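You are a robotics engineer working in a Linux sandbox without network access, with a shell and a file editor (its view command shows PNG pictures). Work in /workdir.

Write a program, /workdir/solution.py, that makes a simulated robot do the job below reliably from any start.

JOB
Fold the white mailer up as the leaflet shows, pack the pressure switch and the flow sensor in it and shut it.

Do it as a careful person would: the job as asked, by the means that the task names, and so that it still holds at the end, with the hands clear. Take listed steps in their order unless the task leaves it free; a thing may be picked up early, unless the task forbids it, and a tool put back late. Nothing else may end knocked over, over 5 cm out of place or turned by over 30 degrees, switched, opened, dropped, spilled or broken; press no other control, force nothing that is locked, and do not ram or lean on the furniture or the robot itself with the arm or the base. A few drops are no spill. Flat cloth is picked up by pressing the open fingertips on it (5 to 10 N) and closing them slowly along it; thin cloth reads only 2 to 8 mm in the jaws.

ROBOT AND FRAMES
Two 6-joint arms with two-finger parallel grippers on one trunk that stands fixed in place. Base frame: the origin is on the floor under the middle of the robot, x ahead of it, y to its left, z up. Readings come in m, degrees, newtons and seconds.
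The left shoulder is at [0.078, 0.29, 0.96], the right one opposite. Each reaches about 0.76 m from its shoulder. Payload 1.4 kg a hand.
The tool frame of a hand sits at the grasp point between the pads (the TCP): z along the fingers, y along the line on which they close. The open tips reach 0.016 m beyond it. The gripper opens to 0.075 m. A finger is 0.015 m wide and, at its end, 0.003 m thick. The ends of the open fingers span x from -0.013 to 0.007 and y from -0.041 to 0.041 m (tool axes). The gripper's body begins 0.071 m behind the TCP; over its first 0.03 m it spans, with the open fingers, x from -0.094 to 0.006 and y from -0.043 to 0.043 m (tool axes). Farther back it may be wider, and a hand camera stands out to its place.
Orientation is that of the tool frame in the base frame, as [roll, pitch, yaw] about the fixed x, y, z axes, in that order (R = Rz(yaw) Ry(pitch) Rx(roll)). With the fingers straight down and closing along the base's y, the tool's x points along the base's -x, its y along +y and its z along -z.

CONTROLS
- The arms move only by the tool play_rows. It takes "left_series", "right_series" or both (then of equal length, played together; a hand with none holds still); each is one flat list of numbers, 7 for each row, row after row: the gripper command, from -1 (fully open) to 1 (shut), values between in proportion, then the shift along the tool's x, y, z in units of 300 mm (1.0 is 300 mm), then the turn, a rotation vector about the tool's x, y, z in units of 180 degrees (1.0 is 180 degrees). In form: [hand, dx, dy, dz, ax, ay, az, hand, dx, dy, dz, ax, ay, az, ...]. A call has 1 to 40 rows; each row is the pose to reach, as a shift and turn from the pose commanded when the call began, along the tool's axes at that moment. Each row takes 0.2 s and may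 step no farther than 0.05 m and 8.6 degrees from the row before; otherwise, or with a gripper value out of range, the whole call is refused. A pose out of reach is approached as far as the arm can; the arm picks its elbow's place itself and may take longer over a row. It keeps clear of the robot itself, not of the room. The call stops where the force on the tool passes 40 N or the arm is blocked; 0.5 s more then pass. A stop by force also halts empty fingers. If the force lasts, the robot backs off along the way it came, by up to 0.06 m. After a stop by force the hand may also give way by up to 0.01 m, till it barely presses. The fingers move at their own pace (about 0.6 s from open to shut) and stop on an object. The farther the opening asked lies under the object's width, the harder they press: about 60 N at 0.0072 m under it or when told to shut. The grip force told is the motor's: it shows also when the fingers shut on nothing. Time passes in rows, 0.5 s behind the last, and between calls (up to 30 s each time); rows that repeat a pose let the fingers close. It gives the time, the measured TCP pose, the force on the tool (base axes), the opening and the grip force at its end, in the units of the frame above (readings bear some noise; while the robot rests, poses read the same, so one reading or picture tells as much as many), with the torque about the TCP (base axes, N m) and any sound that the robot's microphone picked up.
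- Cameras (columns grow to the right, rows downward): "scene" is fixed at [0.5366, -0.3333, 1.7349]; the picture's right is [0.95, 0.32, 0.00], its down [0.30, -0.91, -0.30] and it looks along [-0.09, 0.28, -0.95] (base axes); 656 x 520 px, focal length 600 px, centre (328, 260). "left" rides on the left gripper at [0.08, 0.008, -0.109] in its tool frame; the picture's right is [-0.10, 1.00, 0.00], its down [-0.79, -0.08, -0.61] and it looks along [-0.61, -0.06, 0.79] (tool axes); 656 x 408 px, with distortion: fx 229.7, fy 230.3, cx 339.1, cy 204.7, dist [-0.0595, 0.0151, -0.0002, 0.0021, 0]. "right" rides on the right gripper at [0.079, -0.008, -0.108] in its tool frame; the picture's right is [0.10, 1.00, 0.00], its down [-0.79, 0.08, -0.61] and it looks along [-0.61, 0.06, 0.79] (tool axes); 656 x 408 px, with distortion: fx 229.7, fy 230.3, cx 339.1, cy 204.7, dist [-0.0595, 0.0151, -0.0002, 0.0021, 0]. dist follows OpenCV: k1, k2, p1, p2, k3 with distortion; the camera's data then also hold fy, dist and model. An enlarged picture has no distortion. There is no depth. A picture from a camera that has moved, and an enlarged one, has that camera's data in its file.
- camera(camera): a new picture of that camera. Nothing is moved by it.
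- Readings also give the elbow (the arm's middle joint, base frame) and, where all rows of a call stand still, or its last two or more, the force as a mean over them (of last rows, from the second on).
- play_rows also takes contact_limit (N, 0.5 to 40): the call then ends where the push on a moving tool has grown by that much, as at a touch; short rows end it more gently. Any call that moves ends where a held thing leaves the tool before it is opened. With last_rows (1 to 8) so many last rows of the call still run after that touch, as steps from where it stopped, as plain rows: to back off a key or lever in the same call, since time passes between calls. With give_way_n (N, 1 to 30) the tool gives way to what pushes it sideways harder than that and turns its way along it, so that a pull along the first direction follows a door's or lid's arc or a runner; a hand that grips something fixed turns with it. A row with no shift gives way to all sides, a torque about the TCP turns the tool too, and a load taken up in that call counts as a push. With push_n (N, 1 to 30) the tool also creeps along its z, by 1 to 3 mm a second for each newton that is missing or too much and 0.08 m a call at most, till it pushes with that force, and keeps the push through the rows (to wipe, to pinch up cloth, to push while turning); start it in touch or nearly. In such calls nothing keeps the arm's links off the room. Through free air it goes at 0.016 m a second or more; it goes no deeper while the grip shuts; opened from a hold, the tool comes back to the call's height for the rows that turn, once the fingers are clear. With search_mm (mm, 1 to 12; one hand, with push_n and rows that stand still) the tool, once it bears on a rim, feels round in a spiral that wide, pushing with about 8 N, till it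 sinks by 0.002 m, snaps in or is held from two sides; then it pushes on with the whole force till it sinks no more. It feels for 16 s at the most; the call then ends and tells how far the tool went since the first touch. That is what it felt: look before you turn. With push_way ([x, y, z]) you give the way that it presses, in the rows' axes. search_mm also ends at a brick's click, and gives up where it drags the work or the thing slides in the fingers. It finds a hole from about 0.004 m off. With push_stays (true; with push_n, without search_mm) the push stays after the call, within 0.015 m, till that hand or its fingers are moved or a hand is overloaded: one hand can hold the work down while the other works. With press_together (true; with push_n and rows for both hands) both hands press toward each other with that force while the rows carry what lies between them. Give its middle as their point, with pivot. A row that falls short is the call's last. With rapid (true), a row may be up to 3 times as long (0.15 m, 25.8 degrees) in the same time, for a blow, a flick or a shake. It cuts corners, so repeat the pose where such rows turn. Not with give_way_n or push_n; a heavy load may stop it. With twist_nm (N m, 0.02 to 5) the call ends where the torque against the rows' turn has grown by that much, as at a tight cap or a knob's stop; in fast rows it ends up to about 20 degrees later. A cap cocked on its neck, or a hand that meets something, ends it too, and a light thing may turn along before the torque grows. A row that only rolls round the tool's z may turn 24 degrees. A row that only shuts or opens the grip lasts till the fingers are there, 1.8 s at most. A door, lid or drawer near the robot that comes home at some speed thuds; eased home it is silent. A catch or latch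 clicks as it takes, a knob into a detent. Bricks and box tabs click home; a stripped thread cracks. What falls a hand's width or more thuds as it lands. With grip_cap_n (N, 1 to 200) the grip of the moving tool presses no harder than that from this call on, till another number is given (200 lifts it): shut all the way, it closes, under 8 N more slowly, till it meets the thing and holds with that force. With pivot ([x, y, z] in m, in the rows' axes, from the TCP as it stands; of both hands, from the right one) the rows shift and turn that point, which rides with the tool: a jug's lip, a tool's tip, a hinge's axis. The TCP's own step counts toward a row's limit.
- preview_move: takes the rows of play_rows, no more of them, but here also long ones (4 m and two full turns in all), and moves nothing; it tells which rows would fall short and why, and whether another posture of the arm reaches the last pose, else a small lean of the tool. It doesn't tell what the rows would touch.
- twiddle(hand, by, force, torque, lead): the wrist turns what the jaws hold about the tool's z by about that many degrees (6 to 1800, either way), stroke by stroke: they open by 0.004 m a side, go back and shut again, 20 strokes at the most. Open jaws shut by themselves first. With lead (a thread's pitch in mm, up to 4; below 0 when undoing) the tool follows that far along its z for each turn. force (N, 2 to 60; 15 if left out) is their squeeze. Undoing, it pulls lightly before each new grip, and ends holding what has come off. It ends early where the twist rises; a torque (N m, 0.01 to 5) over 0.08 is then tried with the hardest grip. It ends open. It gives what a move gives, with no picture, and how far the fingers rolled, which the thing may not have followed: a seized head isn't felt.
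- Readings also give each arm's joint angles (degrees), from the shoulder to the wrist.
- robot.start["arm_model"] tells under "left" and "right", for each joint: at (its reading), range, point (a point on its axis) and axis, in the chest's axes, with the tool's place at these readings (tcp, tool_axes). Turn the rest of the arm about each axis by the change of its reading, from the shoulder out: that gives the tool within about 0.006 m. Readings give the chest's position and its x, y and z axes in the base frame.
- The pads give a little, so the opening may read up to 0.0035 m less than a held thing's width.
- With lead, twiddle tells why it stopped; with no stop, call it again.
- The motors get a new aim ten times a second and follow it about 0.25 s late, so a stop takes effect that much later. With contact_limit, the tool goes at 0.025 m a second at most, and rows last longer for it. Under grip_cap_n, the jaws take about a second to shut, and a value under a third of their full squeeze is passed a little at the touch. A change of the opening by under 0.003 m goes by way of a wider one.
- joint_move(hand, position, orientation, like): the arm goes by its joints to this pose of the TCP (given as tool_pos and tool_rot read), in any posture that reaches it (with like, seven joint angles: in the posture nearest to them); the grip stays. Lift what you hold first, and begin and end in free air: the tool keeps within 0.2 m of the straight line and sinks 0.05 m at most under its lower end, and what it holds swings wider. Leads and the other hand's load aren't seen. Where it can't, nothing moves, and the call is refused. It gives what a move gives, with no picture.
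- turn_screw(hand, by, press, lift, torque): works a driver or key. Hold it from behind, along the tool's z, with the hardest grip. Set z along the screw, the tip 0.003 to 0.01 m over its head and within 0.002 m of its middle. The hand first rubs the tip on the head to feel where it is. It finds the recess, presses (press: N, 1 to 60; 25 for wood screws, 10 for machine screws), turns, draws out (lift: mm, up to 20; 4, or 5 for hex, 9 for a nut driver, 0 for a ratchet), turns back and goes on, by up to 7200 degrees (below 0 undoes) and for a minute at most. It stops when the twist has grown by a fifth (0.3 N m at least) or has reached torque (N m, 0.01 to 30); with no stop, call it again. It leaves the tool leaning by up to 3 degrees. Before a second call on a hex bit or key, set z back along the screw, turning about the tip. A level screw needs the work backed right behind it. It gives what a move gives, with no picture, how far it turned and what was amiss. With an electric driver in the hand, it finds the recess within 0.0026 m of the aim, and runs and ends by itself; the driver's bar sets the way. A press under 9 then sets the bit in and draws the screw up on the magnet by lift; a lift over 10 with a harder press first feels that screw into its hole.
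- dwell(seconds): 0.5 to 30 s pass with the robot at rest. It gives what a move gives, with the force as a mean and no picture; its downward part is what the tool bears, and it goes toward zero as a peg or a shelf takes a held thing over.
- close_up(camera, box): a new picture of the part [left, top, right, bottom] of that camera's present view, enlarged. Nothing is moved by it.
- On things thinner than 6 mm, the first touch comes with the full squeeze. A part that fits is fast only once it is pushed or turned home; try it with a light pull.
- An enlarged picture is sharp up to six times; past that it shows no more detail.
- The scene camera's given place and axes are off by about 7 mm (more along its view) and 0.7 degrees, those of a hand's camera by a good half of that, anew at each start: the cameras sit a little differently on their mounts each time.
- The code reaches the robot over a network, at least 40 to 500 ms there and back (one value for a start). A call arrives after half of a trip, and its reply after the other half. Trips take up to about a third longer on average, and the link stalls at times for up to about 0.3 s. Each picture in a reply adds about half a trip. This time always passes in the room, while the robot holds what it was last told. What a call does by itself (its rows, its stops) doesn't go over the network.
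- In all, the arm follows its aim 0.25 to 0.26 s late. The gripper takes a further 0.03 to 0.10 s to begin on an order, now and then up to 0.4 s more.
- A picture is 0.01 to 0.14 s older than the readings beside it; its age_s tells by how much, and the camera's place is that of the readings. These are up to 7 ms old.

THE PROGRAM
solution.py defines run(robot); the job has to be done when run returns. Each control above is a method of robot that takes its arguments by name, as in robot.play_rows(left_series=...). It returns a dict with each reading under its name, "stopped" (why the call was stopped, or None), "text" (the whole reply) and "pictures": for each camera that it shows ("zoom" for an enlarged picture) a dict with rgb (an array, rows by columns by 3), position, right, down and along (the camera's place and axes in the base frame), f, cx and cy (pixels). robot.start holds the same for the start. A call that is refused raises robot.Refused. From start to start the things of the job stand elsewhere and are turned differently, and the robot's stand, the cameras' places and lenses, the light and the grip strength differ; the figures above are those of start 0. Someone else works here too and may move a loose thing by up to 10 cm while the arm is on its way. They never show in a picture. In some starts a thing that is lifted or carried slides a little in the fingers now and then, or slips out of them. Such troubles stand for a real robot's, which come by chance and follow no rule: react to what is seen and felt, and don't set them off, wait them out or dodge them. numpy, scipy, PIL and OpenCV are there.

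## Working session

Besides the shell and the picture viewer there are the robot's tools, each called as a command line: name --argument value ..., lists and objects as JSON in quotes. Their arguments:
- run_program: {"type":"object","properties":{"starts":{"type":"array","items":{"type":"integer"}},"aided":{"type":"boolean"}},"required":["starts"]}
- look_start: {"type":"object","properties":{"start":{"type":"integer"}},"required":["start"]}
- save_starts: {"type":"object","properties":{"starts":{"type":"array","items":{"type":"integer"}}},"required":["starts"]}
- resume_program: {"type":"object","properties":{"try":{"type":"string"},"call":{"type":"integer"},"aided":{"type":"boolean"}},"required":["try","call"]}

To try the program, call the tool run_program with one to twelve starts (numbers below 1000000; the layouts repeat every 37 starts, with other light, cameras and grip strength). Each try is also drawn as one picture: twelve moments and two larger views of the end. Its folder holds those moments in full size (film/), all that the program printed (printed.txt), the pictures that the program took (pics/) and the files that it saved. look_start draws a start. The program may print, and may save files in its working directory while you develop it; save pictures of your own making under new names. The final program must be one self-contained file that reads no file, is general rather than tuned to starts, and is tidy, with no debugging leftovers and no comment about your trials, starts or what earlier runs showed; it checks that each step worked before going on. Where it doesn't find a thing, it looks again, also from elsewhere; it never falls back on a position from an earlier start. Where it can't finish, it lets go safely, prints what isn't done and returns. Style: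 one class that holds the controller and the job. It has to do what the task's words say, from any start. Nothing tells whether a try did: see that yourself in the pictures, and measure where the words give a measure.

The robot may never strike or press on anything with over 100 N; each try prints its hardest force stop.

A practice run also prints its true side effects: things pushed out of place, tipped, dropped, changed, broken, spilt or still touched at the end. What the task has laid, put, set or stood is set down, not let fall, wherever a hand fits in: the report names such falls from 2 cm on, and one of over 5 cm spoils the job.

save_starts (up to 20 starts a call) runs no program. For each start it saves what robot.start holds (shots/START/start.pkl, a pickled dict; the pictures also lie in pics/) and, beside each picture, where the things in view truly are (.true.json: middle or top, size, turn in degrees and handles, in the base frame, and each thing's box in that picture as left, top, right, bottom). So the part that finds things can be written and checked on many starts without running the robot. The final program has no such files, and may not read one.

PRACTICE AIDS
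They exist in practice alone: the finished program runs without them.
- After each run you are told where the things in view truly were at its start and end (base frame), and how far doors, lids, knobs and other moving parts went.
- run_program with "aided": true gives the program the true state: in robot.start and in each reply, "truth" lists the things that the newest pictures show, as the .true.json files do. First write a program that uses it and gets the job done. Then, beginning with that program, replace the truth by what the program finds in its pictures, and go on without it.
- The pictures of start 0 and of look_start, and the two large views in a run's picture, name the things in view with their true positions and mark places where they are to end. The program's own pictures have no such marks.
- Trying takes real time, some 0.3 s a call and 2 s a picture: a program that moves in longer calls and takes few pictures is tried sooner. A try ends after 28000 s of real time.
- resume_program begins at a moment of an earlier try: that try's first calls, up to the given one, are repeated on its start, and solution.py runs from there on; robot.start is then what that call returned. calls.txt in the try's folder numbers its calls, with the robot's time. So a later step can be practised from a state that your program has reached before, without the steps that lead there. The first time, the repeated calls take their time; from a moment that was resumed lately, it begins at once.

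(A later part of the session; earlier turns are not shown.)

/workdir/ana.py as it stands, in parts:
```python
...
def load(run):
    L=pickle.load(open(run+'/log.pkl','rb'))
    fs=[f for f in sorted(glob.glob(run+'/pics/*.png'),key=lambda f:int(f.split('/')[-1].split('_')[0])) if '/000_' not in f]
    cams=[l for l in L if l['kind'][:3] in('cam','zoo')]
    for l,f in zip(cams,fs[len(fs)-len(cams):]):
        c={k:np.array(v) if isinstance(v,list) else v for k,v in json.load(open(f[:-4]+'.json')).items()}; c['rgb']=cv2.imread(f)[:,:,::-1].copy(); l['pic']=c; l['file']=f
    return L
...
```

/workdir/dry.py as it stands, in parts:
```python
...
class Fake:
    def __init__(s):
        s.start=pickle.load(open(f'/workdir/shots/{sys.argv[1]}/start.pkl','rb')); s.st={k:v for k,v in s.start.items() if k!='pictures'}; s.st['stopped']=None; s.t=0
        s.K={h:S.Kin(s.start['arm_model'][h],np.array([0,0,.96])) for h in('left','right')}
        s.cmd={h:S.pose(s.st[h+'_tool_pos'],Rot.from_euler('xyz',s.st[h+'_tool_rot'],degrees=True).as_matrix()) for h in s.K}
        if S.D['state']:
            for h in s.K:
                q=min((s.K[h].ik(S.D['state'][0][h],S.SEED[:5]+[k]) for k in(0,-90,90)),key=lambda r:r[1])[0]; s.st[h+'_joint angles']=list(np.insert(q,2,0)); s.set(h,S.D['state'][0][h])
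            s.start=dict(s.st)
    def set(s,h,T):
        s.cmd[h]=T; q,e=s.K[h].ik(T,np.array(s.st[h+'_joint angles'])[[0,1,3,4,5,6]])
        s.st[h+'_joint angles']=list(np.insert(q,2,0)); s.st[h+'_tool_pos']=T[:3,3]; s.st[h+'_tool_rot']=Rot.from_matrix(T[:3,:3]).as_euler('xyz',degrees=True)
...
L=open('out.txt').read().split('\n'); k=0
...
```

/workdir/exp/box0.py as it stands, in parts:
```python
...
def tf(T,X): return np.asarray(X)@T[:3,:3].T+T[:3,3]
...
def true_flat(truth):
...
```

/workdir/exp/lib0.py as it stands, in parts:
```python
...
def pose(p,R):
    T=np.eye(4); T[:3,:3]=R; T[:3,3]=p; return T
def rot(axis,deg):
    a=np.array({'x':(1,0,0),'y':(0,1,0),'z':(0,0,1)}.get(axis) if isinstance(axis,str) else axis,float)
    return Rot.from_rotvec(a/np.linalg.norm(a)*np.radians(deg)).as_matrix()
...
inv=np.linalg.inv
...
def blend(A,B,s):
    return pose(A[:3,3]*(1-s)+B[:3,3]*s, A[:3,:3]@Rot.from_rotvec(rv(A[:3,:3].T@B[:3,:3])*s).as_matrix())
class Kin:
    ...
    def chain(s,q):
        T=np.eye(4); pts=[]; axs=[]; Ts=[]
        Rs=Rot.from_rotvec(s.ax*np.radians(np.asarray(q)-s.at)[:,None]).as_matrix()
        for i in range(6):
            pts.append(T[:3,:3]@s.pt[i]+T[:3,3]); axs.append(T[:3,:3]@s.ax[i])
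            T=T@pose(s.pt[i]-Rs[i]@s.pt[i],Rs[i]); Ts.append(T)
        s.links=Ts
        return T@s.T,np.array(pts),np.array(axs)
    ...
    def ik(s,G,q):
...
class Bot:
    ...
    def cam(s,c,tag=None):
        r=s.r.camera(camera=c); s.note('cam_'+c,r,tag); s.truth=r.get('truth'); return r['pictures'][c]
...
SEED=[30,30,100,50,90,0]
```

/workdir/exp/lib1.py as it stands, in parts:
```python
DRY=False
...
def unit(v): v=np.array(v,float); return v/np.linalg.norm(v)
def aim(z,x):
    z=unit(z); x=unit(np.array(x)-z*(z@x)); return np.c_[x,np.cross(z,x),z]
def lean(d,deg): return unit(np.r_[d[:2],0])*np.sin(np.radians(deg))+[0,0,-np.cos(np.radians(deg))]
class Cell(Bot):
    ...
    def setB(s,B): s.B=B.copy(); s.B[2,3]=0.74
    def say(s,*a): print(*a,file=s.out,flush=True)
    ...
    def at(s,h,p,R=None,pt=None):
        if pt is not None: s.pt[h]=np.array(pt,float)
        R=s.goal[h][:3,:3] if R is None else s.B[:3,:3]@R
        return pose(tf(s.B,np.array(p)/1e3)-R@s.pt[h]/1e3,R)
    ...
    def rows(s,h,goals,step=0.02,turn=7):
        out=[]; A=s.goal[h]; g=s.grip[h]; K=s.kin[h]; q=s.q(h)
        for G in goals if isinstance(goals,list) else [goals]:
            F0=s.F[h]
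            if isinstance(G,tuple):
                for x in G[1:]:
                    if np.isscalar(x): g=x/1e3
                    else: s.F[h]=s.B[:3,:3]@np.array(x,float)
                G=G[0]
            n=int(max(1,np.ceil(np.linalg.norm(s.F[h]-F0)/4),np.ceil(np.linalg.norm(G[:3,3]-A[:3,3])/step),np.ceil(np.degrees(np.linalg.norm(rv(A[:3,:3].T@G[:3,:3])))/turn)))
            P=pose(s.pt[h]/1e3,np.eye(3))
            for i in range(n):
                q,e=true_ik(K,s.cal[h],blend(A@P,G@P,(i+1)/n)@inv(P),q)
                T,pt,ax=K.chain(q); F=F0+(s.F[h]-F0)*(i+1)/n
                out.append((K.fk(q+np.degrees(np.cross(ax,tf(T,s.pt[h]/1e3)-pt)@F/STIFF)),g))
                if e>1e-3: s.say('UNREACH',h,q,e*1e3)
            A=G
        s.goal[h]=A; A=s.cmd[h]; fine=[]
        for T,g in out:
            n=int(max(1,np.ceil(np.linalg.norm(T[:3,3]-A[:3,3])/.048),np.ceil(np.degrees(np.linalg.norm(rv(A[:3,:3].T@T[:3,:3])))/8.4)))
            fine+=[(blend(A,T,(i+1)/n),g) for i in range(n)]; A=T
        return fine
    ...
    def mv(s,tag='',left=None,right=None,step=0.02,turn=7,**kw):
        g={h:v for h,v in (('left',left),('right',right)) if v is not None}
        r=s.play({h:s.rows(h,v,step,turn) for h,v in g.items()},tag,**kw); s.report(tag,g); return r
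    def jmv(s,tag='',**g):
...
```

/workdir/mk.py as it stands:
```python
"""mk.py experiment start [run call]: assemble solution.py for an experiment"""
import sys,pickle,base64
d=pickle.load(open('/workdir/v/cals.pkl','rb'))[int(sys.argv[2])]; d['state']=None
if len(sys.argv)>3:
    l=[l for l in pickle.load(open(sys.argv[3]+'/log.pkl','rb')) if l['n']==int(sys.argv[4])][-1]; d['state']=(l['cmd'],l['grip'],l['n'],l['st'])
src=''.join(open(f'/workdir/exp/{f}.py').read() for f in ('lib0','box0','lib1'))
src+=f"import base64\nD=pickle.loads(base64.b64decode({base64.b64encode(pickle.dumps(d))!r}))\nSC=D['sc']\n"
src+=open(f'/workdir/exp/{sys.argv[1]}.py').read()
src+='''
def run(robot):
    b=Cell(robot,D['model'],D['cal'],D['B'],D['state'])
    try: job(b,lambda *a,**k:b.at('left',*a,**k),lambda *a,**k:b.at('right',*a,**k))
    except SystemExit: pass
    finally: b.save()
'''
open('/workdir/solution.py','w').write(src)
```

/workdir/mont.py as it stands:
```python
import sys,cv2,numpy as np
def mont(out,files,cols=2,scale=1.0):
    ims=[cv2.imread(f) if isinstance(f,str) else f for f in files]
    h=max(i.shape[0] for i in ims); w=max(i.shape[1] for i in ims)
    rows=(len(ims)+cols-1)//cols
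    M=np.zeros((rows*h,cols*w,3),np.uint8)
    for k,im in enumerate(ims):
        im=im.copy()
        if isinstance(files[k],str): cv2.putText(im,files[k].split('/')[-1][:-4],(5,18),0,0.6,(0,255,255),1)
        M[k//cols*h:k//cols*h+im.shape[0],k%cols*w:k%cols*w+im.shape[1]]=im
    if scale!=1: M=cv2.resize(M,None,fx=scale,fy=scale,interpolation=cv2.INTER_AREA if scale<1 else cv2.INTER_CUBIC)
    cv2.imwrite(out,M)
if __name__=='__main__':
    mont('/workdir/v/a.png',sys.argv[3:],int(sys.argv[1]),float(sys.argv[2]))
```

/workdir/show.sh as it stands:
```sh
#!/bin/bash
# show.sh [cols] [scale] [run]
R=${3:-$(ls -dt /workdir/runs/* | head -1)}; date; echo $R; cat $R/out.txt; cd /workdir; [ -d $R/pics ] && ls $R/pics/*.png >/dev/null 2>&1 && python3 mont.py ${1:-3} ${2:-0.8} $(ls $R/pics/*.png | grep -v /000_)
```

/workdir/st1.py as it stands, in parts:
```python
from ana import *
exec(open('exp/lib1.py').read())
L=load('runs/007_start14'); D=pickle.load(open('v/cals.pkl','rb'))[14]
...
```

run_program --starts '[14]' --aided true

```text
start 14: the program ran to its end; ended at 135 s after 731 calls; force stops 0; side effects: none; picture: runs/021_start14/film.png
truly, at the start (base frame, m): white mailer middle [0.365, 0.002, 0.741], turned -73.0 degrees; pressure switch middle [0.685, -0.111, 0.754], turned -123.0 degrees; white mailer inside top [0.369, 0.003, 0.743], turned -73.0 degrees; flow sensor middle [0.755, -0.166, 0.754], turned -133.0 degrees; white mailer left front ear middle [0.26, 0.076, 0.741], turned to -0.0 degrees (shut 90.0, open 0.0); white mailer left outer wall middle [0.332, 0.108, 0.741], turned to -0.0 degrees (shut 90.0, open 0.0); white mailer left wall top middle [0.323, 0.137, 0.741], turned to -0.0 degrees (shut 90.0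, open 0.0); white mailer left inner wall middle [0.314, 0.166, 0.741], turned to -0.0 degrees (shut 90.0, open 0.0); white mailer front wall middle [0.29, -0.022, 0.741], turned to 0.0 degrees (shut 90.0, open 0.0); white mailer left back ear middle [0.408, 0.123, 0.741], turned to 0.0 degrees (shut 90.0, open 0.0); white mailer back wall middle [0.441, 0.025, 0.741], turned to -0.0 degrees (shut 90.0, open 0.0); white mailer right front ear middle [0.322, -0.119, 0.741], turned to -0.0 degrees (shut 90.0, open 0.0); white mailer left lid wing middle [0.487, 0.136, 0.741], turned to 0.0 degrees (shut 90.0, open 0.0); white mailer right outer wall middle [0.398, -0.104, 0.741], turned to -0.0 degrees (shut 90.0, open 0.0); white mailer lid middle [0.514, 0.048, 0.741], turned to -0.0 degrees (shut 90.0, open 0.0); white mailer right back ear middle [0.47, -0.073, 0.741], turned to 0.0 degrees (shut 90.0, open 0.0)
truly, at the end (base frame, m): white mailer middle [0.365, 0.002, 0.741], turned -73.0 degrees; pressure switch middle [0.685, -0.111, 0.754], turned -123.0 degrees; white mailer inside top [0.369, 0.003, 0.743], turned -73.0 degrees; flow sensor middle [0.755, -0.166, 0.754], turned -133.0 degrees; white mailer back wall middle [0.441, 0.025, 0.741], turned to -0.0 degrees (shut 90.0, open 0.0); white mailer front wall middle [0.29, -0.022, 0.741], turned to 0.0 degrees (shut 90.0, open 0.0); white mailer left outer wall middle [0.332, 0.108, 0.741], turned to -0.0 degrees (shut 90.0, open 0.0); white mailer left back ear middle [0.408, 0.123, 0.741], turned to 0.0 degrees (shut 90.0, open 0.0); white mailer right outer wall middle [0.398, -0.104, 0.741], turned to -0.0 degrees (shut 90.0, open 0.0); white mailer right back ear middle [0.47, -0.073, 0.741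], turned to 0.0 degrees (shut 90.0, open 0.0); white mailer left front ear middle [0.26, 0.076, 0.741], turned to -0.0 degrees (shut 90.0, open 0.0); white mailer left wall top middle [0.323, 0.137, 0.741], turned to -0.0 degrees (shut 90.0, open 0.0); white mailer lid middle [0.514, 0.048, 0.741], turned to -0.0 degrees (shut 90.0, open 0.0); white mailer right front ear middle [0.322, -0.119, 0.741], turned to -0.0 degrees (shut 90.0, open 0.0); white mailer right wall top middle [0.407, -0.134, 0.741], turned to -0.0 degrees (shut 90.0, open 0.0); white mailer left inner wall middle [0.314, 0.166, 0.741], turned to -0.0 degrees (shut 90.0, open 0.0)
truly, parts that move: white mailer left front ear turns from 90 (shut) to 0 (open) degrees: -0 at the start, -0 to -0 on the way, -0 at the end; white mailer left outer wall turns from 90 (shut) to 0 (open) degrees: -0 at the start, -0 to -0 on the way, -0 at the end; white mailer left wall top turns from 90 (shut) to 0 (open) degrees: -0 at the start, -0 to -0 on the way, -0 at the end; white mailer left inner wall turns from 90 (shut) to 0 (open) degrees: -0 at the start, -0 to -0 on the way, -0 at the end; white mailer front wall turns from 90 (shut) to 0 (open) degrees: 0 at the start, 0 to 0 on the way, 0 at the end; white mailer left back ear turns from 90 (shut) to 0 (open) degrees: 0 at the start, 0 to 0 on the way, 0 at the end; white mailer back wall turns from 90 (shut) to 0 (open) degrees: -0 at the start, -0 to -0 on the way, -0 at the end; white mailer right front ear turns from 90 (shut) to 0 (open) degrees: -0 at the start, -0 to -0 on the way, -0 at the end
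```

```bash
cd /workdir && ./show.sh 1 1
```

```text
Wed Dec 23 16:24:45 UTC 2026
/workdir/runs/021_start14
1 park: L c[-403 1 190] t[-402.8 -0.5 189.6] F[0.5 0.2 1.6] o75 R c[328 -230 187] t[327.9 -230.1 187.3] F[0.1 0.1 -0.2] o75 box[0 0 1] -73 0 |
3 park: R c[328 -230 187] t[329.3 -229.7 187. ] F[-0.4 0.3 1.1] o0 |
5 park: L c[-403 1 190] t[-403.6 1.7 190.9] F[0.2 -0.2 -2.3] o0 |
right hand would fall short: row 33, 34, 35, 36, 37, 38, 39, 40 (row 33: the arm would meet the robot's body; short by 0.007 m and 0.0 degrees; no clear posture reaches the last pose from here)
right hand would fall short: row 38, 39, 40 (row 38: the arm would meet the robot's body; short by 0.01 m and 0.0 degrees; no clear posture reaches the last pose from here)
right hand would fall short: row 24, 25, 26, 27, 28, 29, 30, 31, 32, 33, 34, 35, 36, 37, 38, 39, 40 (row 24: the arm would meet the robot's body; short by 0.005 m and 0.0 degrees; no clear posture reaches the last pose from here)
right hand would fall short: row 15, 16, 17, 18, 19, 20, 21, 22, 23, 24, 25, 26, 27, 28, 29, 30, 31, 32, 33, 34, 35, 36, 37, 38, 39, 40 (row 15: the arm would meet the other arm; short by 0.01 m and 0.0 degrees; no clear posture reaches the last pose from here)
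right hand would fall short: row 29, 30, 31, 32, 33, 34, 35, 36, 37, 38, 39, 40 (row 29: the arm would meet the other arm; short by 0.005 m and 0.0 degrees; no clear posture reaches the last pose from here)Traceback (most recent call last):
  File "/workdir/mont.py", line 14, in <module>
    mont('/workdir/v/a.png',sys.argv[3:],int(sys.argv[1]),float(sys.argv[2]))
    ~~~~^^^^^^^^^^^^^^^^^^^^^^^^^^^^^^^^^^^^^^^^^^^^^^^^^^^^^^^^^^^^^^^^^^^^^
  File "/workdir/mont.py", line 4, in mont
    h=max(i.shape[0] for i in ims); w=max(i.shape[1] for i in ims)
ValueError: max() iterable argument is empty
```

```bash
cd /workdir && cat > clr.py <<'E'
import pickle,re,numpy as np
for f in ('lib0','box0','lib1'): exec(open(f'/workdir/exp/{f}.py').read())
st=pickle.load(open('shots/14/start.pkl','rb')); K={h:Kin(st['arm_model'][h],np.array([0,0,.96])) for h in ('left','right')}
print(st['arm_model']['left'].keys())
for h in K:
    T,pt,ax=K[h].chain([0,20,90,70,90,0]); print(h,(tf(inv(T),pt)*1e3).round().tolist(),(ax@T[:3,:3]).round(2).tolist(),T[:3,:3].round(1).tolist())
def seg(a,b,r,n): return [np.r_[np.array(a)+(np.array(b)-a)*t,r] for t in np.linspace(0,1,n)]
TOOL={'tip':seg([0,0,10],[0,0,-20],8,3),'web':seg([-15,0,-20],[-75,0,-62],14,5)+seg([-15,0,-50],[-40,0,-50],22,2),
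 'body':sum((seg([x,-33,-79],[x,33,-79],10,5) for x in (-86,-65,-44,-24,-4)),[]),'motor':seg([-44,0,-110],[-44,0,-170],30,4),'cam':seg([-20,0,-126],[70,0,-126],7,6)+[[86,0,-122,18]]}
def balls(h,q):
    T,pt,ax=K[h].chain(q); out=[];nm=[]
    for k,v in TOOL.items():
        v=np.array(v,float)/1e3; out+=list(np.c_[tf(T,v[:,:3]),v[:,3]]); nm+=[k]*len(v)
    c=pt[4]+ax[4]*((pt[5]-pt[4])@ax[4]); d=unit(pt[4]-c)
    for k,v in (('m5',seg(c+d*.03,c+d*.075,.03,3)),('l4',seg(c+d*.05,pt[3],.03,3)),('m4',seg(pt[3]-ax[3]*.015,pt[3]+ax[3]*.015,.035,2)),('fore',seg(pt[3],pt[2],.035,8)),('upper',seg(pt[1]*.5+pt[2]*.5,pt[2],.04,4))): out+=v; nm+=[k]*len(v)
    return np.array(out),nm
P=pickle.load(open('runs/021_start14/prev.pkl','rb')); data=[]
for o in P:
    m=re.search(r'\(row (\d+): ([^;]*); short by ([\d.]+) m and ([\d.]+)',o['text'])
    if not m or int(m[1])<10 or 'meet' not in m[2]: continue
    i=int(m[1])-1; T=blend(o['Ts'][i],o['Ts'][i-1],min(1,float(m[3])/.01)); q,e=K[o['h']].ik(T,o['q'])
    data.append((m[2],o['h'],q,o['other']))
pickle.dump(data,open('v/clr.pkl','wb'))
from collections import defaultdict
G=defaultdict(list)
for why,h,q,qo in data:
    B,nm=balls(h,q)
    if 'body' in why:
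        d=np.hypot(np.maximum(0,B[:,0]-.16),np.maximum(0,np.maximum(B[:,2]-.85,.785-B[:,2])))-B[:,3]; i=d.argmin(); G['B '+nm[i]].append((round(d[i]*1e3),round(B[i,0]*1e3),round(B[i,2]*1e3)))
    elif 'other' in why:
        C,n2=balls('left' if h=='right' else 'right',qo); d=np.linalg.norm(B[:,None,:3]-C[None,:,:3],axis=2)-B[:,None,3]-C[None,:,3]; i,j=np.unravel_index(d.argmin(),d.shape); G['A '+'-'.join(sorted([nm[i],n2[j]]))].append(round(d[i,j]*1e3))
    else: G[why].append(0)
for k in sorted(G): v=sorted(G[k]); print(k,len(v),v[::max(1,len(v)//10)])
E
python3 clr.py
```

```text
dict_keys(['at', 'range', 'point', 'axis', 'slides', 'tcp', 'tool_axes'])
left [[317.0, -0.0, 21.0], [297.0, -0.0, -20.0], [207.0, -0.0, -268.0], [-44.0, -0.0, -240.0], [-84.0, 0.0, -166.0], [-44.0, 0.0, -131.0]] [[0.0, -0.0, 1.0], [0.0, 1.0, 0.0], [0.0, 1.0, 0.0], [0.0, 1.0, 0.0], [-1.0, 0.0, -0.0], [-0.0, -0.0, -1.0]] [[-1.0, -0.0, 0.0], [-0.0, 1.0, 0.0], [-0.0, 0.0, -1.0]]
right [[317.0, 0.0, 21.0], [297.0, 0.0, -20.0], [207.0, -0.0, -268.0], [-44.0, 0.0, -240.0], [-84.0, -0.0, -166.0], [-44.0, -0.0, -131.0]] [[-0.0, -0.0, -1.0], [-0.0, 1.0, -0.0], [-0.0, 1.0, -0.0], [-0.0, 1.0, -0.0], [1.0, 0.0, 0.0], [0.0, -0.0, 1.0]] [[-1.0, -0.0, 0.0], [-0.0, 1.0, -0.0], [-0.0, -0.0, -1.0]]
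A body-body 30 [-16, -11, -9, -7, -7, -6, -3, 0, 4, 7]
A body-cam 17 [-22, -18, -17, -17, -17, -17, -15, -14, -13, -10, -10, -8, -6, -2, -2, -1, 3]
A body-l4 1 [-4]
A body-m4 2 [6, 7]
A body-m5 23 [-7, -2, 2, 4, 5, 5, 5, 6, 8, 9, 12, 19]
A body-motor 5 [-30, -15, -13, -11, 8]
A body-web 25 [-23, -22, -18, -18, -15, -14, -11, -8, -7, -5, -3, -1, 5]
A cam-cam 5 [-12, -10, 0, 2, 6]
A cam-l4 3 [-10, -4, -4]
A cam-m5 33 [-13, -11, -8, -7, -7, -6, -3, -2, -1, 1, 2]
A cam-motor 17 [-39, -36, -29, -25, -23, -22, -21, -19, -16, -14, -13, -10, -10, -9, -6, -5, -5]
A cam-web 4 [-21, -13, -5, -2]
A fore-m5 7 [-20, -12, -12, -8, -8, -4, 1]
A l4-m5 14 [-6, -5, -4, 0, 3, 4, 4, 5, 5, 8, 9, 9, 10, 11]
A m4-m5 15 [-7, -2, 0, 1, 2, 2, 4, 6, 6, 6, 7, 7, 7, 9, 11]
A m5-m5 64 [-9, -3, -1, 1, 3, 4, 6, 8, 10, 10, 12]
A m5-motor 18 [-9, -9, -3, -3, -2, 0, 2, 2, 2, 3, 4, 4, 5, 6, 6, 6, 8, 8]
A motor-web 1 [-26]
A tip-web 1 [-8]
A web-web 4 [-31, -25, -24, -21]
B body 73 [(-2, 168, 827), (1, 171, 813), (2, 172, 840), (3, 173, 843), (4, 173, 854), (4, 174, 850), (5, 175, 837), (7, 163, 867), (8, 174, 861), (10, 180, 855), (16, 170, 874)]
B cam 94 [(-10, 168, 783), (-5, 173, 848), (-4, 174, 842), (-2, 176, 834), (0, 178, 791), (1, 179, 802), (3, 173, 867), (4, 182, 800), (6, 180, 863), (10, 184, 863), (15, 185, 871)]
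B m4 10 [(4, 198, 860), (7, 193, 876), (8, 197, 872), (9, 194, 878), (9, 196, 875), (13, 195, 882), (13, 202, 872), (14, 181, 895), (15, 175, 898), (17, 187, 894)]
B m5 5 [(2, 191, 860), (4, 188, 869), (8, 195, 863), (11, 172, 889), (12, 178, 888)]
B motor 14 [(5, 195, 847), (6, 178, 881), (7, 182, 879), (7, 183, 880), (7, 192, 867), (7, 197, 829), (7, 197, 846), (8, 177, 884), (8, 196, 862), (8, 198, 841), (8, 198, 842), (9, 197, 861), (10, 197, 864), (12, 192, 876)]
B tip 50 [(-1, 167, 792), (1, 169, 849), (3, 169, 856), (5, 173, 823), (6, 174, 851), (7, 175, 821), (8, 176, 852), (9, 177, 849), (11, 179, 791), (13, 181, 854)]
B web 37 [(5, 177, 860), (7, 168, 869), (8, 182, 840), (10, 173, 879), (10, 184, 872), (11, 182, 862), (11, 193, 854), (12, 194, 849), (13, 191, 865), (13, 193, 862), (14, 196, 856), (15, 189, 873), (23, 200, 871)]
```

```bash
cd /workdir && cat > exp/e7.py <<'E'
def job(b,L,R):
    c=lambda a:np.cos(np.radians(a)); s=lambda a:np.sin(np.radians(a)); Z=np.array([0,0,1.])
    def pick(name,E,d,r,l,g,N,x):
        E=np.array(E,float); d=np.array(d,float); O=aim(lean(d,l),x); sg=-np.sign(O[:,1]@d)
        b.say('---',name,l,g,N)
        b.mv('down',right=[(R(E-5*d+12*Z,O,pt=(0,sg*g/2,16)),g,[0,0,0]),R(E-4*d+5*Z),R(E-4*d+1.5*Z)])
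        b.mv('in',right=[(R(E+Z),N*d*.5-2*Z),(R(E+d+Z),N*d-3*Z)],step=.002)
        for A in ((2,8),(14,20,26,32,38)):
            b.mv('arc',right=[(R(E+d*(r-(r-1)*c(a))+Z*(1+r*s(a))),N*(d*c(a)-Z*s(a))) for a in A],step=.003)
            if b.ang.get(name,0)<3: break
        ok=b.ang.get(name,0)>10
        b.mv('off',right=[(R(E-8*d+25*Z),[0,0,0])])
        return ok
    b.mv('hold',left=[(L([5,0,12]),[0,0,0]),L([-20,10,12]),L([-20,10,6]),(L([-20,10,3.5]),[0,0,-20])])
    for l,g,N in ((10,30,2.5),(25,0,2.5),(25,10,2.5),(10,30,5)):
        if pick('front',[45,-106.6,0],[0,1,0],55,l,g,N,[1,0,0]): break
    b.mv('up',right=R([60,-110,70])); b.jmv('side',right=R([140,-72,50],aim(lean([-1,0],50),[0,-1,0]),pt=(0,0,16))); b.cam('right')
    V=[(50,0,4),(50,3,4),(30,10,3),(10,35,3),(60,0,4),(50,0,2)]
    for name,E in (('fear_r',[126.8,-72,0]),('bear_r',[126.8,72,0])):
        while V:
            l,g,N=V.pop(0)
            if pick(name,E,[-1,0,0],47,l,g,N,[0,-1,0]): break
        b.mv('up',right=R([150,0,60])); b.cam('right')
E
python3 mk.py e7 14 runs/016_start14 9; python3 dry.py 14
```

```text
time 71 calls 45
```

resume_program --try "016_start14" --call 9 --aided true

```text
start 14: the program ran to its end; ended at 65 s after 33 calls; force stops 1, the hardest at 65 N; side effects: mailer is still touched; mailer right back ear is still touched; picture: runs/022_start14/film.png
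truly, at the start (base frame, m): white mailer middle [0.365, 0.002, 0.741], turned -73.0 degrees; pressure switch middle [0.685, -0.111, 0.754], turned -123.0 degrees; white mailer inside top [0.369, 0.003, 0.743], turned -73.0 degrees; flow sensor middle [0.755, -0.166, 0.754], turned -133.0 degrees; white mailer left front ear middle [0.26, 0.076, 0.741], turned to -0.0 degrees (shut 90.0, open 0.0); white mailer left outer wall middle [0.332, 0.108, 0.741], turned to -0.0 degrees (shut 90.0, open 0.0); white mailer left wall top middle [0.323, 0.137, 0.741], turned to -0.0 degrees (shut 90.0, open 0.0); white mailer left inner wall middle [0.314, 0.166, 0.741], turned to -0.0 degrees (shut 90.0, open 0.0); white mailer front wall middle [0.29, -0.022, 0.741], turned to 0.0 degrees (shut 90.0, open 0.0); white mailer left back ear middle [0.408, 0.123, 0.741], turned to 0.0 degrees (shut 90.0, open 0.0); white mailer back wall middle [0.441, 0.025, 0.741], turned to -0.0 degrees (shut 90.0, open 0.0); white mailer right front ear middle [0.322, -0.119, 0.741], turned to -0.0 degrees (shut 90.0, open 0.0); white mailer left lid wing middle [0.487, 0.136, 0.741], turned to 0.0 degrees (shut 90.0, open 0.0); white mailer right outer wall middle [0.398, -0.104, 0.741], turned to -0.0 degrees (shut 90.0, open 0.0); white mailer lid middle [0.514, 0.048, 0.741], turned to -0.0 degrees (shut 90.0, open 0.0); white mailer right back ear middle [0.47, -0.073, 0.741], turned to 0.0 degrees (shut 90.0, open 0.0)
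truly, at the end (base frame, m): white mailer middle [0.391, 0.046, 0.741], turned -74.0 degrees; pressure switch middle [0.685, -0.111, 0.754], turned -123.0 degrees; white mailer inside top [0.395, 0.047, 0.743], turned -74.0 degrees; flow sensor middle [0.755, -0.166, 0.754], turned -133.0 degrees; white mailer right back ear middle [0.494, -0.03, 0.742], turned to -0.0 degrees (shut 90.0, open 0.0); white mailer right wall top middle [0.431, -0.09, 0.742], turned to -0.0 degrees (shut 90.0, open 0.0); white mailer right outer wall middle [0.422, -0.06, 0.742], turned to 0.0 degrees (shut 90.0, open 0.0); white mailer back wall middle [0.467, 0.068, 0.742], turned to 0.0 degrees (shut 90.0, open 0.0); white mailer right inner wall middle [0.439, -0.119, 0.742], turned to -0.0 degrees (shut 90.0, open 0.0); white mailer left outer wall middle [0.36, 0.153, 0.742], turned to 0.0 degrees (shut 90.0, open 0.0); white mailer front wall middle [0.316, 0.024, 0.742], turned to 0.0 degrees (shut 90.0, open 0.0); white mailer left back ear middle [0.437, 0.166, 0.742], turned to 0.1 degrees (shut 90.0, open 0.0); white mailer right lid wing middle [0.567, 0.002, 0.742], turned to 0.0 degrees (shut 90.0, open 0.0); white mailer left wall top middle [0.352, 0.182, 0.742], turned to -0.0 degrees (shut 90.0, open 0.0); white mailer left front ear middle [0.288, 0.123, 0.742], turned to 0.0 degrees (shut 90.0, open 0.0); white mailer right front ear middle [0.345, -0.073, 0.744], turned to 7.2 degrees (shut 90.0, open 0.0)
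truly, parts that move: white mailer left front ear turns from 90 (shut) to 0 (open) degrees: -0 at the start, -0 to -0 on the way, 0 at the end; white mailer left outer wall turns from 90 (shut) to 0 (open) degrees: -0 at the start, -0 to 0.2 on the way, 0 at the end; white mailer left wall top turns from 90 (shut) to 0 (open) degrees: -0 at the start, -0 to -0 on the way, -0 at the end; white mailer left inner wall turns from 90 (shut) to 0 (open) degrees: -0 at the start, -0 to -0 on the way, -0 at the end; white mailer front wall turns from 90 (shut) to 0 (open) degrees: 0 at the start, 0 to 0 on the way, 0 at the end; white mailer left back ear turns from 90 (shut) to 0 (open) degrees: 0 at the start, 0 to 0.1 on the way, 0.1 at the end; white mailer back wall turns from 90 (shut) to 0 (open) degrees: -0 at the start, -0 to -0 on the way, 0 at the end; white mailer right front ear turns from 90 (shut) to 0 (open) degrees: -0 at the start, -0 to 26.9 on the way, 7.2 at the end
STOPPED 42 stopped in row 12 (right hand): the force on the tool passed its limit at 65 N (the readings are from after the stop); the commanded pose is now the measured one
```

```bash
cd /workdir && ./show.sh 2 1 | grep -v " down:"
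```

```text
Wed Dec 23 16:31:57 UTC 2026
/workdir/runs/022_start14
10 hold: L c[-20 10 3] t[-23. 9. 1.5] F[0.3 -0.1 -19.2] o0 box[-1 0 1] -74 0 |
--- front 10 30 2.5
12 in: R c[45 -106 1] t[47. -109.5 1.8] F[0.2 6.8 -9.9] o30 |
13 arc: R c[45 -105 9] t[42.8 -101.5 8.7] F[-0.6 -0.1 2.7] o30 |
14 off: R c[45 -115 25] t[44.4 -113. 25. ] F[-0.2 -1.1 1.7] o30 |
--- front 25 0 2.5
16 in: R c[45 -106 1] t[46.7 -109.8 1.7] F[0.6 7.9 -11.2] o0 |
17 arc: R c[45 -105 9] t[43. -103. 8.8] F[-0.1 0.4 1.2] o0 |
18 off: R c[45 -115 25] t[45. -113.6 24.7] F[-0.4 -1.5 2.2] o0 |
--- front 25 10 2.5
20 in: R c[45 -106 1] t[46.9 -110.1 1.9] F[0.5 8.1 -11.6] o10 |
21 arc: R c[45 -105 9] t[42.7 -101.7 9. ] F[-0. -0.2 2.5] o10 |
22 off: R c[45 -115 25] t[44.4 -114.2 24.1] F[-0.1 -1.8 2.9] o10 |
--- front 10 30 5
24 in: R c[45 -106 1] t[45.7 -104.8 2.4] F[-0.2 5.9 -6. ] o30 |
25 arc: R c[45 -105 9] t[40.4 -95.4 12.2] F[-0. 1.6 0.2] o30 |
26 off: R c[45 -115 25] t[45.1 -113.2 25.3] F[-0.3 -0.7 1. ] o30 |
27 up: R c[60 -110 70] t[60.7 -110.8 69.1] F[-0.2 -0.8 1.8] o30 |
28 side: R c[140 -72 50] t[141.4 -71.7 49. ] F[-1.2 -0. -0.1] o30 box[0 0 1] -74 0 |
--- fear_r 50 0 4
31 in: R c[126 -72 1] t[126. -72.4 0.9] F[-4.1 -0.3 -2.8] o0 |
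32 arc: R c[125 -72 8] t[125.5 -72.5 5.4] F[-1.8 0.4 1.5] o0 | fear_r=4
33 arc: R c[116 -72 30] t[115.3 -73.6 27. ] F[1.4 0.5 1.8] o0 | fear_r=-0
34 off: R c[135 -72 25] t[134. -72.7 25.9] F[0.5 0. 0. ] o0 |
--- fear_r 50 3 4
36 in: R c[126 -72 1] t[125.6 -72.9 2.3] F[-4.8 -0. -4.2] o4 |
37 arc: R c[125 -72 8] t[124.8 -73. 6.7] F[-1.6 0. 0.8] o4 | fear_r=4
38 arc: R c[116 -72 30] t[118.9 -72.6 24.7] F[-1.8 0.3 0.8] o4 | fear_r=27
39 off: R c[135 -72 25] t[135.6 -73. 24.1] F[-0.3 0.1 0.6] o4 | fear_r=7
40 up: R c[150 0 60] t[150.8 -0.9 59.3] F[-0.4 0. 0.3] o4 |
--- bear_r 30 10 3
UNREACH right [ 13.5 118.    2.   88.   39.9  -3.7] 192.2797999411215
```

```bash
cd /workdir && python3 - <<'E'
s=open('exp/lib1.py').read()
s=s.replace("if e>1e-3: s.say('UNREACH',h,q,e*1e3)\n","if e>1e-3:\n                    s.say('UNREACH',h,q,e*1e3)\n                    if not DRY: raise SystemExit\n")
s+='''
def seg(a,b,r,n): return [np.r_[np.array(a)+(np.array(b)-a)*t,r] for t in np.linspace(0,1,n)]
TOOL={'tip':seg([0,0,10],[0,0,-20],8,3),'web':seg([-15,0,-20],[-75,0,-62],14,5)+seg([-15,0,-50],[-40,0,-50],22,2),
 'body':sum((seg([x,-33,-79],[x,33,-79],10,5) for x in (-86,-65,-44,-24,-4)),[]),'motor':seg([-44,0,-110],[-44,0,-170],30,4),'cam':seg([-20,0,-126],[70,0,-126],7,6)+[[86,0,-122,18]]}
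def balls(K,q):
    T,pt,ax=K.chain(q); out=[];nm=[]
    for k,v in TOOL.items():
        v=np.array(v,float)/1e3; out+=list(np.c_[tf(T,v[:,:3]),v[:,3]]); nm+=[k]*len(v)
    c=pt[4]+ax[4]*((pt[5]-pt[4])@ax[4]); d=unit(pt[4]-c)
    for k,v in (('m5',seg(c+d*.03,c+d*.075,.03,3)),('l4',seg(c+d*.05,pt[3],.03,3)),('m4',seg(pt[3]-ax[3]*.015,pt[3]+ax[3]*.015,.035,2)),('fore',seg(pt[3],pt[2],.035,8)),('upper',seg(pt[1]*.5+pt[2]*.5,pt[2],.04,4))): out+=v; nm+=[k]*len(v)
    return np.array(out),nm
c=lambda a:np.cos(np.radians(a)); sn=lambda a:np.sin(np.radians(a)); Z=np.array([0,0,1.])
def slide(b,x,y,yaw):
    for _ in range(5):
        a=(yaw-np.degrees(np.arctan2(b.B[1,0],b.B[0,0]))+180)%360-180; d=np.array([x,y,.74])-b.B[:3,3]
        if abs(a)<5 and np.linalg.norm(d)<.012: return
        k=1/np.ceil(max(abs(a)/60,np.linalg.norm(d)/.12)); a*=k; d=d*k*1e3; B0=b.B
        b.setB(pose(B0[:3,3],np.eye(3)))
        P=lambda h,t,z:b.at(h,d*t+rot('z',a*(t-.5))@[0,75 if h=='left' else -75,z],aim(lean([.4,-1 if h=='left' else 1],30),[-1,0,0]),pt=(0,0,16))
        both=lambda f:{h:f(h) for h in b.cmd}
        b.jmv('over',**both(lambda h:(P(h,0,50),0)))
        b.mv('down',**both(lambda h:[P(h,0,6),(P(h,0,3.5),[0,0,-7])]))
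        b.mv('drag',**both(lambda h:[P(h,t,3.5) for t in np.linspace(0,1.2,13)[1:]]))
        b.mv('up',**both(lambda h:[(P(h,1.1,4),[0,0,0]),P(h,1.1,60)]))
        b.cam('scene'); b.setB(true_flat(b.truth) if not DRY else pose(B0[:3,3]+d/1e3,rot('z',a)@B0[:3,:3]))
'''
open('exp/lib1.py','w').write(s)
s=open('dry.py').read()
s=s.replace("""        for h in s.K:
            if h+'_series' in k:
                A=s.cmd[h]; rows=np.reshape(k[h+'_series'],(-1,7))
                for r in rows: s.set(h,A@S.pose(r[1:4]*.3,Rot.from_rotvec(r[4:]*np.pi).as_matrix()))
""","""        A=dict(s.cmd); W={}; Rw={h:np.reshape(k[h+'_series'],(-1,7)) for h in s.K if h+'_series' in k}; rows=list(Rw.values())[0]
        def w(key,v,lim,txt=''):
            if v<lim and v<W.get(key,(1e9,))[0]: W[key]=(round(v),txt)
        for i in range(len(rows)):
            for h in Rw: r=Rw[h][i]; s.set(h,A[h]@S.pose(r[1:4]*.3,Rot.from_rotvec(r[4:]*np.pi).as_matrix()))
            Q={h:np.array(s.st[h+'_joint angles'])[[0,1,3,4,5,6]] for h in s.K}; B={h:S.balls(s.K[h],Q[h]) for h in Q}; nm=B['left'][1]
            for h in Rw:
                X=B[h][0]*1e3; d=np.hypot(np.maximum(0,X[:,0]-160),np.maximum(0,np.maximum(X[:,2]-856,785-X[:,2])))-X[:,3]; w(h[0]+'beam',d.min(),35,nm[d.argmin()])
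                d=X[10:,2]-X[10:,3]-740; w(h[0]+'table',d.min(),8,nm[10+d.argmin()])
                m=np.minimum(Q[h]-s.K[h].range[:,0],s.K[h].range[:,1]-Q[h])-[0,0,15,0,0,0]; w(h[0]+'joint',m.min(),8,str(m.argmin()+1))
            X,Y=B['left'][0],B['right'][0]; d=(np.linalg.norm(X[:,None,:3]-Y[None,:,:3],axis=2)-X[:,None,3]-Y[None,:,3])*1e3; i,j=np.unravel_index(d.argmin(),d.shape); w('arms',d.min(),40,nm[i]+'-'+nm[j])
        if W: print(sys._getframe(1).f_locals['s'].n+1,sys._getframe(1).f_locals['tag'],W)
""")
open('dry.py','w').write(s)
E
cat > exp/e10.py <<'E'
def job(b,L,R):
    slide(b,.37,.06,-15)
    OR=lambda l:aim(lean([0,1],l),[-1,0,0]); OL=lambda l:aim(lean([0,-1],l),[-1,0,0])
    def pick(h,name,E,d,r,O,g,N,top=38):
        E=np.array(E,float); d=np.array(d,float); sg=-np.sign(O[:,1]@d); H=lambda *a,**k:b.at(h,*a,**k)
        b.say('---',name,g,N)
        b.mv('down',**{h:[(H(E-7*d+12*Z,O,pt=(0,sg*g/2,16)),g,[0,0,0]),H(E-7*d+5*Z),H(E-6*d+1.5*Z)]})
        b.mv('in',**{h:[(H(E+Z),N*d*.5-2*Z),(H(E+d+Z),N*d-3*Z)]},step=.002)
        for A in ((2,8),range(14,top+1,6)):
            b.mv('arc',**{h:[(H(E+d*(r-(r-2)*c(a))+Z*(1+r*sn(a))),N*(d*c(a)-Z*sn(a))) for a in A]},step=.003)
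            if b.ang.get(name,0)<2 and name=='front': break
        ok=b.ang.get(name,0)>10
        b.mv('off',**{h:[(H(E+d*(r-(r+10)*c(top))+Z*(r+10)*sn(top)),[0,0,0]),H(E-10*d+12*Z)]})
        return ok
    b.jmv('over',left=L([-10,0,50],OL(40)),right=R([35,-115,50],OR(50))); b.cam('right')
    b.mv('hold',left=[L([-10,0,6]),(L([-10,0,3.5]),[0,0,-18])])
    for l,g,N in ((50,3.5,4),(57,3.5,6),(45,6,6),(57,0,6)):
        if pick('right','front',[25,-106.6,0],[0,1,0],55,OR(l),g,N): break
    b.mv('up',left=[(L([-10,0,50]),[0,0,0])],right=R([25,-115,60],OR(50),pt=(0,0,16)))
    b.jmv('over',left=L([0,262,50],OL(50)),right=R([0,-25,50],OR(40))); b.cam('left')
    b.mv('hold',right=[R([0,-25,6]),(R([0,-25,3.5]),[0,0,-15])])
    for l,g,N in ((50,3.5,4),(57,3.5,6),(45,6,6)):
        if pick('left','tuck',[0,254.2,0],[0,-1,0],48,OL(l),g,N,50): break
    b.cam('scene')
E
python3 mk.py e10 14; python3 dry.py 14
```

```text
2 down {'rbeam': (31, 'cam')}
3 drag {'lbeam': (33, 'cam')}
UNREACH left [-16.8  74.1  44.2  88.   49.1 -43.8] 33.92567873037307 -> 
time 42 calls 23
```

```bash
cd /workdir && cat > reach.py <<'E'
import pickle,re,numpy as np
for f in ('lib0','box0','lib1'): exec(open(f'/workdir/exp/{f}.py').read())
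st=pickle.load(open('shots/14/start.pkl','rb')); K=Kin(st['arm_model']['left'],np.array([0,0,.96]))
for name,xf in (('web away',lambda d:np.array([-abs(d[1]),d[0],0])),('web near',lambda d:-np.array([-abs(d[1]),d[0],0])),('cam below',lambda d:-d),('cam above',lambda d:d)):
  for hgt in (0,.1):
    print(name,hgt,'rows D, cols azimuth 0,20,..180: lean range')
    for D in (.28,.33,.38,.43,.48,.53,.58):
        row=[]
        for A in range(0,181,20):
            d=np.array([c(A),sn(A),0]); ok=[]; q=SEED
            for l in range(0,81,10):
                Rm=aim(lean(d,l),xf(d)); T=pose(np.array([.06+D,.3,.745+hgt])-Rm[:,2]*.016,Rm)
                q1,e=K.ik(T,q)
                if e<1e-4:
                    q=q1
                    if abs(q[3])<80 and abs(q[5])<110 and 10<q[4]<170 and q[2]>25: ok.append(l)
            row.append(f'{min(ok):2d}-{max(ok):2d}' if ok else '  .  ')
        print(D,' '.join(row))
E
python3 reach.py
```

```text
web away 0 rows D, cols azimuth 0,20,..180: lean range
0.28  0-40  0-50  0-80  0-80  0-70  0-60  0-50  0-40  0-40  0-40
0.33  0-50  0-60  0-70  0-80  0-70  0-50  0-40  0-30  0-30  0-30
0.38  0-50  0-60  0-70  0-80  0-70  0-50  0-30  0-20  0-20  0-20
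0.43  0-60  0-60  0-80  0-80  0-60  0-30  0-20  0-10  0-10  0-10
0.48  0-60  0-70  0-80  0-80  0-50  0-10  0- 0  0- 0  0- 0  0-10
0.53  0-70 10-70 10-80 20-80   .     .     .     .     .    0- 0
0.58 20-70 20-80 30-80 70-80   .     .     .     .     .     .  
web away 0.1 rows D, cols azimuth 0,20,..180: lean range
0.28  0-50  0-70  0-80  0-80  0-70  0-50  0-40  0-30  0-20  0-20
0.33  0-60  0-70  0-80  0-80  0-70  0-40  0-30  0-20  0-20  0-20
0.38  0-60  0-70  0-80  0-80  0-60  0-30  0-20  0-10  0-10  0-10
0.43  0-70  0-70  0-80  0-80  0-60  0-20  0-10  0- 0  0- 0  0-10
0.48  0-70  0-80 10-80 10-80   .     .     .     .    0- 0  0- 0
0.53 10-80 10-80 20-80 30-80   .     .     .     .     .     .  
0.58 20-80 20-80 30-80 70-80   .     .     .     .     .     .  
web near 0 rows D, cols azimuth 0,20,..180: lean range
0.28  0-40  0-40   .     .   80-80 70-70   .   40-40  0-40  0-40
0.33  0-50  0-50   .     .     .     .     .   40-40  0-30  0-30
0.38  0-50  0-50   .     .     .     .     .     .    0-20  0-20
0.43  0-60  0-60   .     .     .     .     .     .    0-20  0-10
0.48  0-60  0-60   .     .     .     .     .     .    0-10  0-10
0.53  0-70  0-70   .     .     .     .     .     .    0- 0  0- 0
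0.58 20-70 10-70 80-80   .     .     .     .     .     .     .  
web near 0.1 rows D, cols azimuth 0,20,..180: lean range
0.28  0-50  0-40   .     .     .     .     .     .    0-30  0-20
0.33  0-60  0-60   .     .     .     .     .     .    0-20  0-20
0.38  0-60  0-60   .     .     .     .     .     .    0-10  0-10
0.43  0-70  0-70   .     .     .     .     .     .    0-10  0-10
0.48  0-70  0-70 80-80   .     .     .     .     .    0- 0  0- 0
0.53 10-80 10-80 80-80   .     .     .     .     .     .     .  
0.58 20-80 20-80 80-80   .     .     .     .     .     .     .  
cam below 0 rows D, cols azimuth 0,20,..180: lean range
0.28  0-50  0-50  0-70  0-70  0-50  0-20   .     .     .     .  
0.33  0-50  0-60  0-70  0-80  0-50  0-20   .     .     .     .  
0.38  0-60  0-60  0-70  0-80  0-50  0-20   .     .     .     .  
0.43  0-60  0-60  0-70  0-80  0-60  0-30   .     .     .     .  
0.48  0-70  0-70  0-80  0-80  0-60  0-30   .     .     .     .  
0.53 10-70 10-70 10-80 10-80 10-50  0-10   .     .     .     .  
0.58 30-80 30-80 30-80 40-80   .     .     .     .     .     .  
cam below 0.1 rows D, cols azimuth 0,20,..180: lean range
0.28  0-50  0-60  0-80  0-70  0-50  0-20   .     .     .     .  
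0.33  0-70  0-70  0-80  0-80  0-50  0-20   .     .     .     .  
0.38  0-70  0-70  0-80  0-80  0-50  0-20   .     .     .     .  
0.43  0-70  0-70  0-80  0-80  0-60  0-30   .     .     .     .  
0.48 10-80 10-80 10-80  0-80  0-60  0-20   .     .     .     .  
0.53 20-80 20-80 20-80 20-80   .     .     .     .     .     .  
0.58 30-80 30-80 30-80 50-80   .     .     .     .     .     .  
cam above 0 rows D, cols azimuth 0,20,..180: lean range
0.28   .     .     .   10-80  0-80  0-60  0-50  0-40  0-30  0-30
0.33   .     .     .   10-80  0-70  0-60  0-40  0-30  0-30  0-20
0.38   .     .     .   10-80  0-70  0-50  0-30  0-20  0-20  0-20
0.43   .     .     .   20-70  0-70  0-40  0-20  0-10  0-10  0-10
0.48   .     .     .   20-60  0-60  0-20  0-10  0- 0  0- 0  0- 0
0.53   .     .     .   30-50  0-40   .     .     .     .     .  
0.58   .     .     .   40-40   .     .     .     .     .     .  
cam above 0.1 rows D, cols azimuth 0,20,..180: lean range
0.28   .     .     .   10-80  0-70  0-50  0-40  0-30  0-20  0-20
0.33   .     .     .   10-80  0-70  0-50  0-30  0-20  0-20  0-10
0.38   .     .     .   10-80  0-70  0-40  0-20  0-10  0-10  0-10
0.43   .     .     .   20-70  0-70  0-30  0-10  0- 0  0- 0  0- 0
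0.48   .     .     .   20-60  0-60  0-10  0- 0   .     .     .  
0.53   .     .     .   30-50   .     .     .     .     .     .  
0.58   .     .     .   40-40   .     .     .     .     .     .  
```

```bash
cd /workdir && python3 - <<'E'
s=open('exp/e10.py').read()
s=s.replace("slide(b,.37,.06,-15)","slide(b,.37,.06,-38)").replace("OR=lambda l:aim(lean([0,1],l),[-1,0,0]); OL=lambda l:aim(lean([0,-1],l),[-1,0,0])","OR=lambda l:aim(lean([0,1],l),[-1,0,0]); OL=lambda l:aim(lean([1,0],l),[0,-1,0])")
s=s.replace("left=L([-10,0,50],OL(40))","left=L([-30,25,50],OL(30))").replace("[-10,0,","[-30,25,")
s=s.replace("left=L([0,262,50],OL(50)),right=R([0,-25,50],OR(40))","left=L([-125,167,50],OL(50)),right=R([0,-25,50],OR(40))").replace("pick('left','tuck',[0,254.2,0],[0,-1,0],48,OL(l),g,N,50)","pick('left','wing_l',[-117.3,165,0],[1,0,0],45,OL(l),g,N,50)")
s=s.replace("right=R([0,-25,50],OR(40))","right=R([50,120,50],OR(40))").replace("[0,-25,","[50,120,")
open('exp/e10.py','w').write(s)
E
python3 mk.py e10 14; python3 dry.py 14
```

```text
6 over {'rbeam': (22, 'cam'), 'rjoint': (2, '3')}
9 down {'rbeam': (4, 'cam'), 'rjoint': (2, '3')}
10 in {'rbeam': (6, 'cam'), 'rjoint': (4, '3')}
11 arc {'rbeam': (14, 'cam'), 'rjoint': (5, '3')}
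12 off {'rbeam': (2, 'cam'), 'rjoint': (2, '3')}
13 down {'rbeam': (-3, 'cam'), 'rjoint': (1, '3')}
14 in {'rbeam': (6, 'cam'), 'rjoint': (4, '3')}
15 arc {'rbeam': (16, 'cam'), 'rjoint': (5, '3')}
16 off {'rbeam': (2, 'cam'), 'rjoint': (2, '3')}
17 down {'rbeam': (5, 'cam'), 'rjoint': (3, '3')}
18 in {'rbeam': (7, 'cam'), 'rjoint': (4, '3')}
19 arc {'rbeam': (16, 'cam'), 'rjoint': (5, '3')}
20 off {'rbeam': (3, 'cam'), 'rjoint': (2, '3')}
21 down {'rbeam': (-3, 'cam'), 'rjoint': (1, '3')}
22 in {'rbeam': (6, 'cam'), 'rjoint': (4, '3')}
23 arc {'rbeam': (15, 'cam'), 'rjoint': (5, '3')}
24 off {'rbeam': (2, 'cam'), 'rjoint': (2, '3')}
25 up {'rbeam': (3, 'cam'), 'rjoint': (1, '3')}
time 76 calls 40
```

```bash
cd /workdir && sed -i 's/slide(b,.37,.06,-38)/slide(b,.395,.08,-28)/; s/\[25,-106.6/[40,-106.6/; s/R(\[25,-115,60/R([40,-115,60/' exp/e10.py; python3 mk.py e10 14; python3 dry.py 14 | head
```

```text
26 over {'ljoint': (2, '3')}
29 down {'ljoint': (2, '3')}
30 in {'ljoint': (4, '3')}
31 arc {'ljoint': (4, '3')}
32 arc {'ljoint': (4, '3')}
33 off {'ljoint': (2, '3')}
34 down {'ljoint': (1, '3'), 'lbeam': (28, 'm4')}
35 in {'ljoint': (4, '3')}
36 arc {'ljoint': (4, '3')}
37 arc {'ljoint': (4, '3')}
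```

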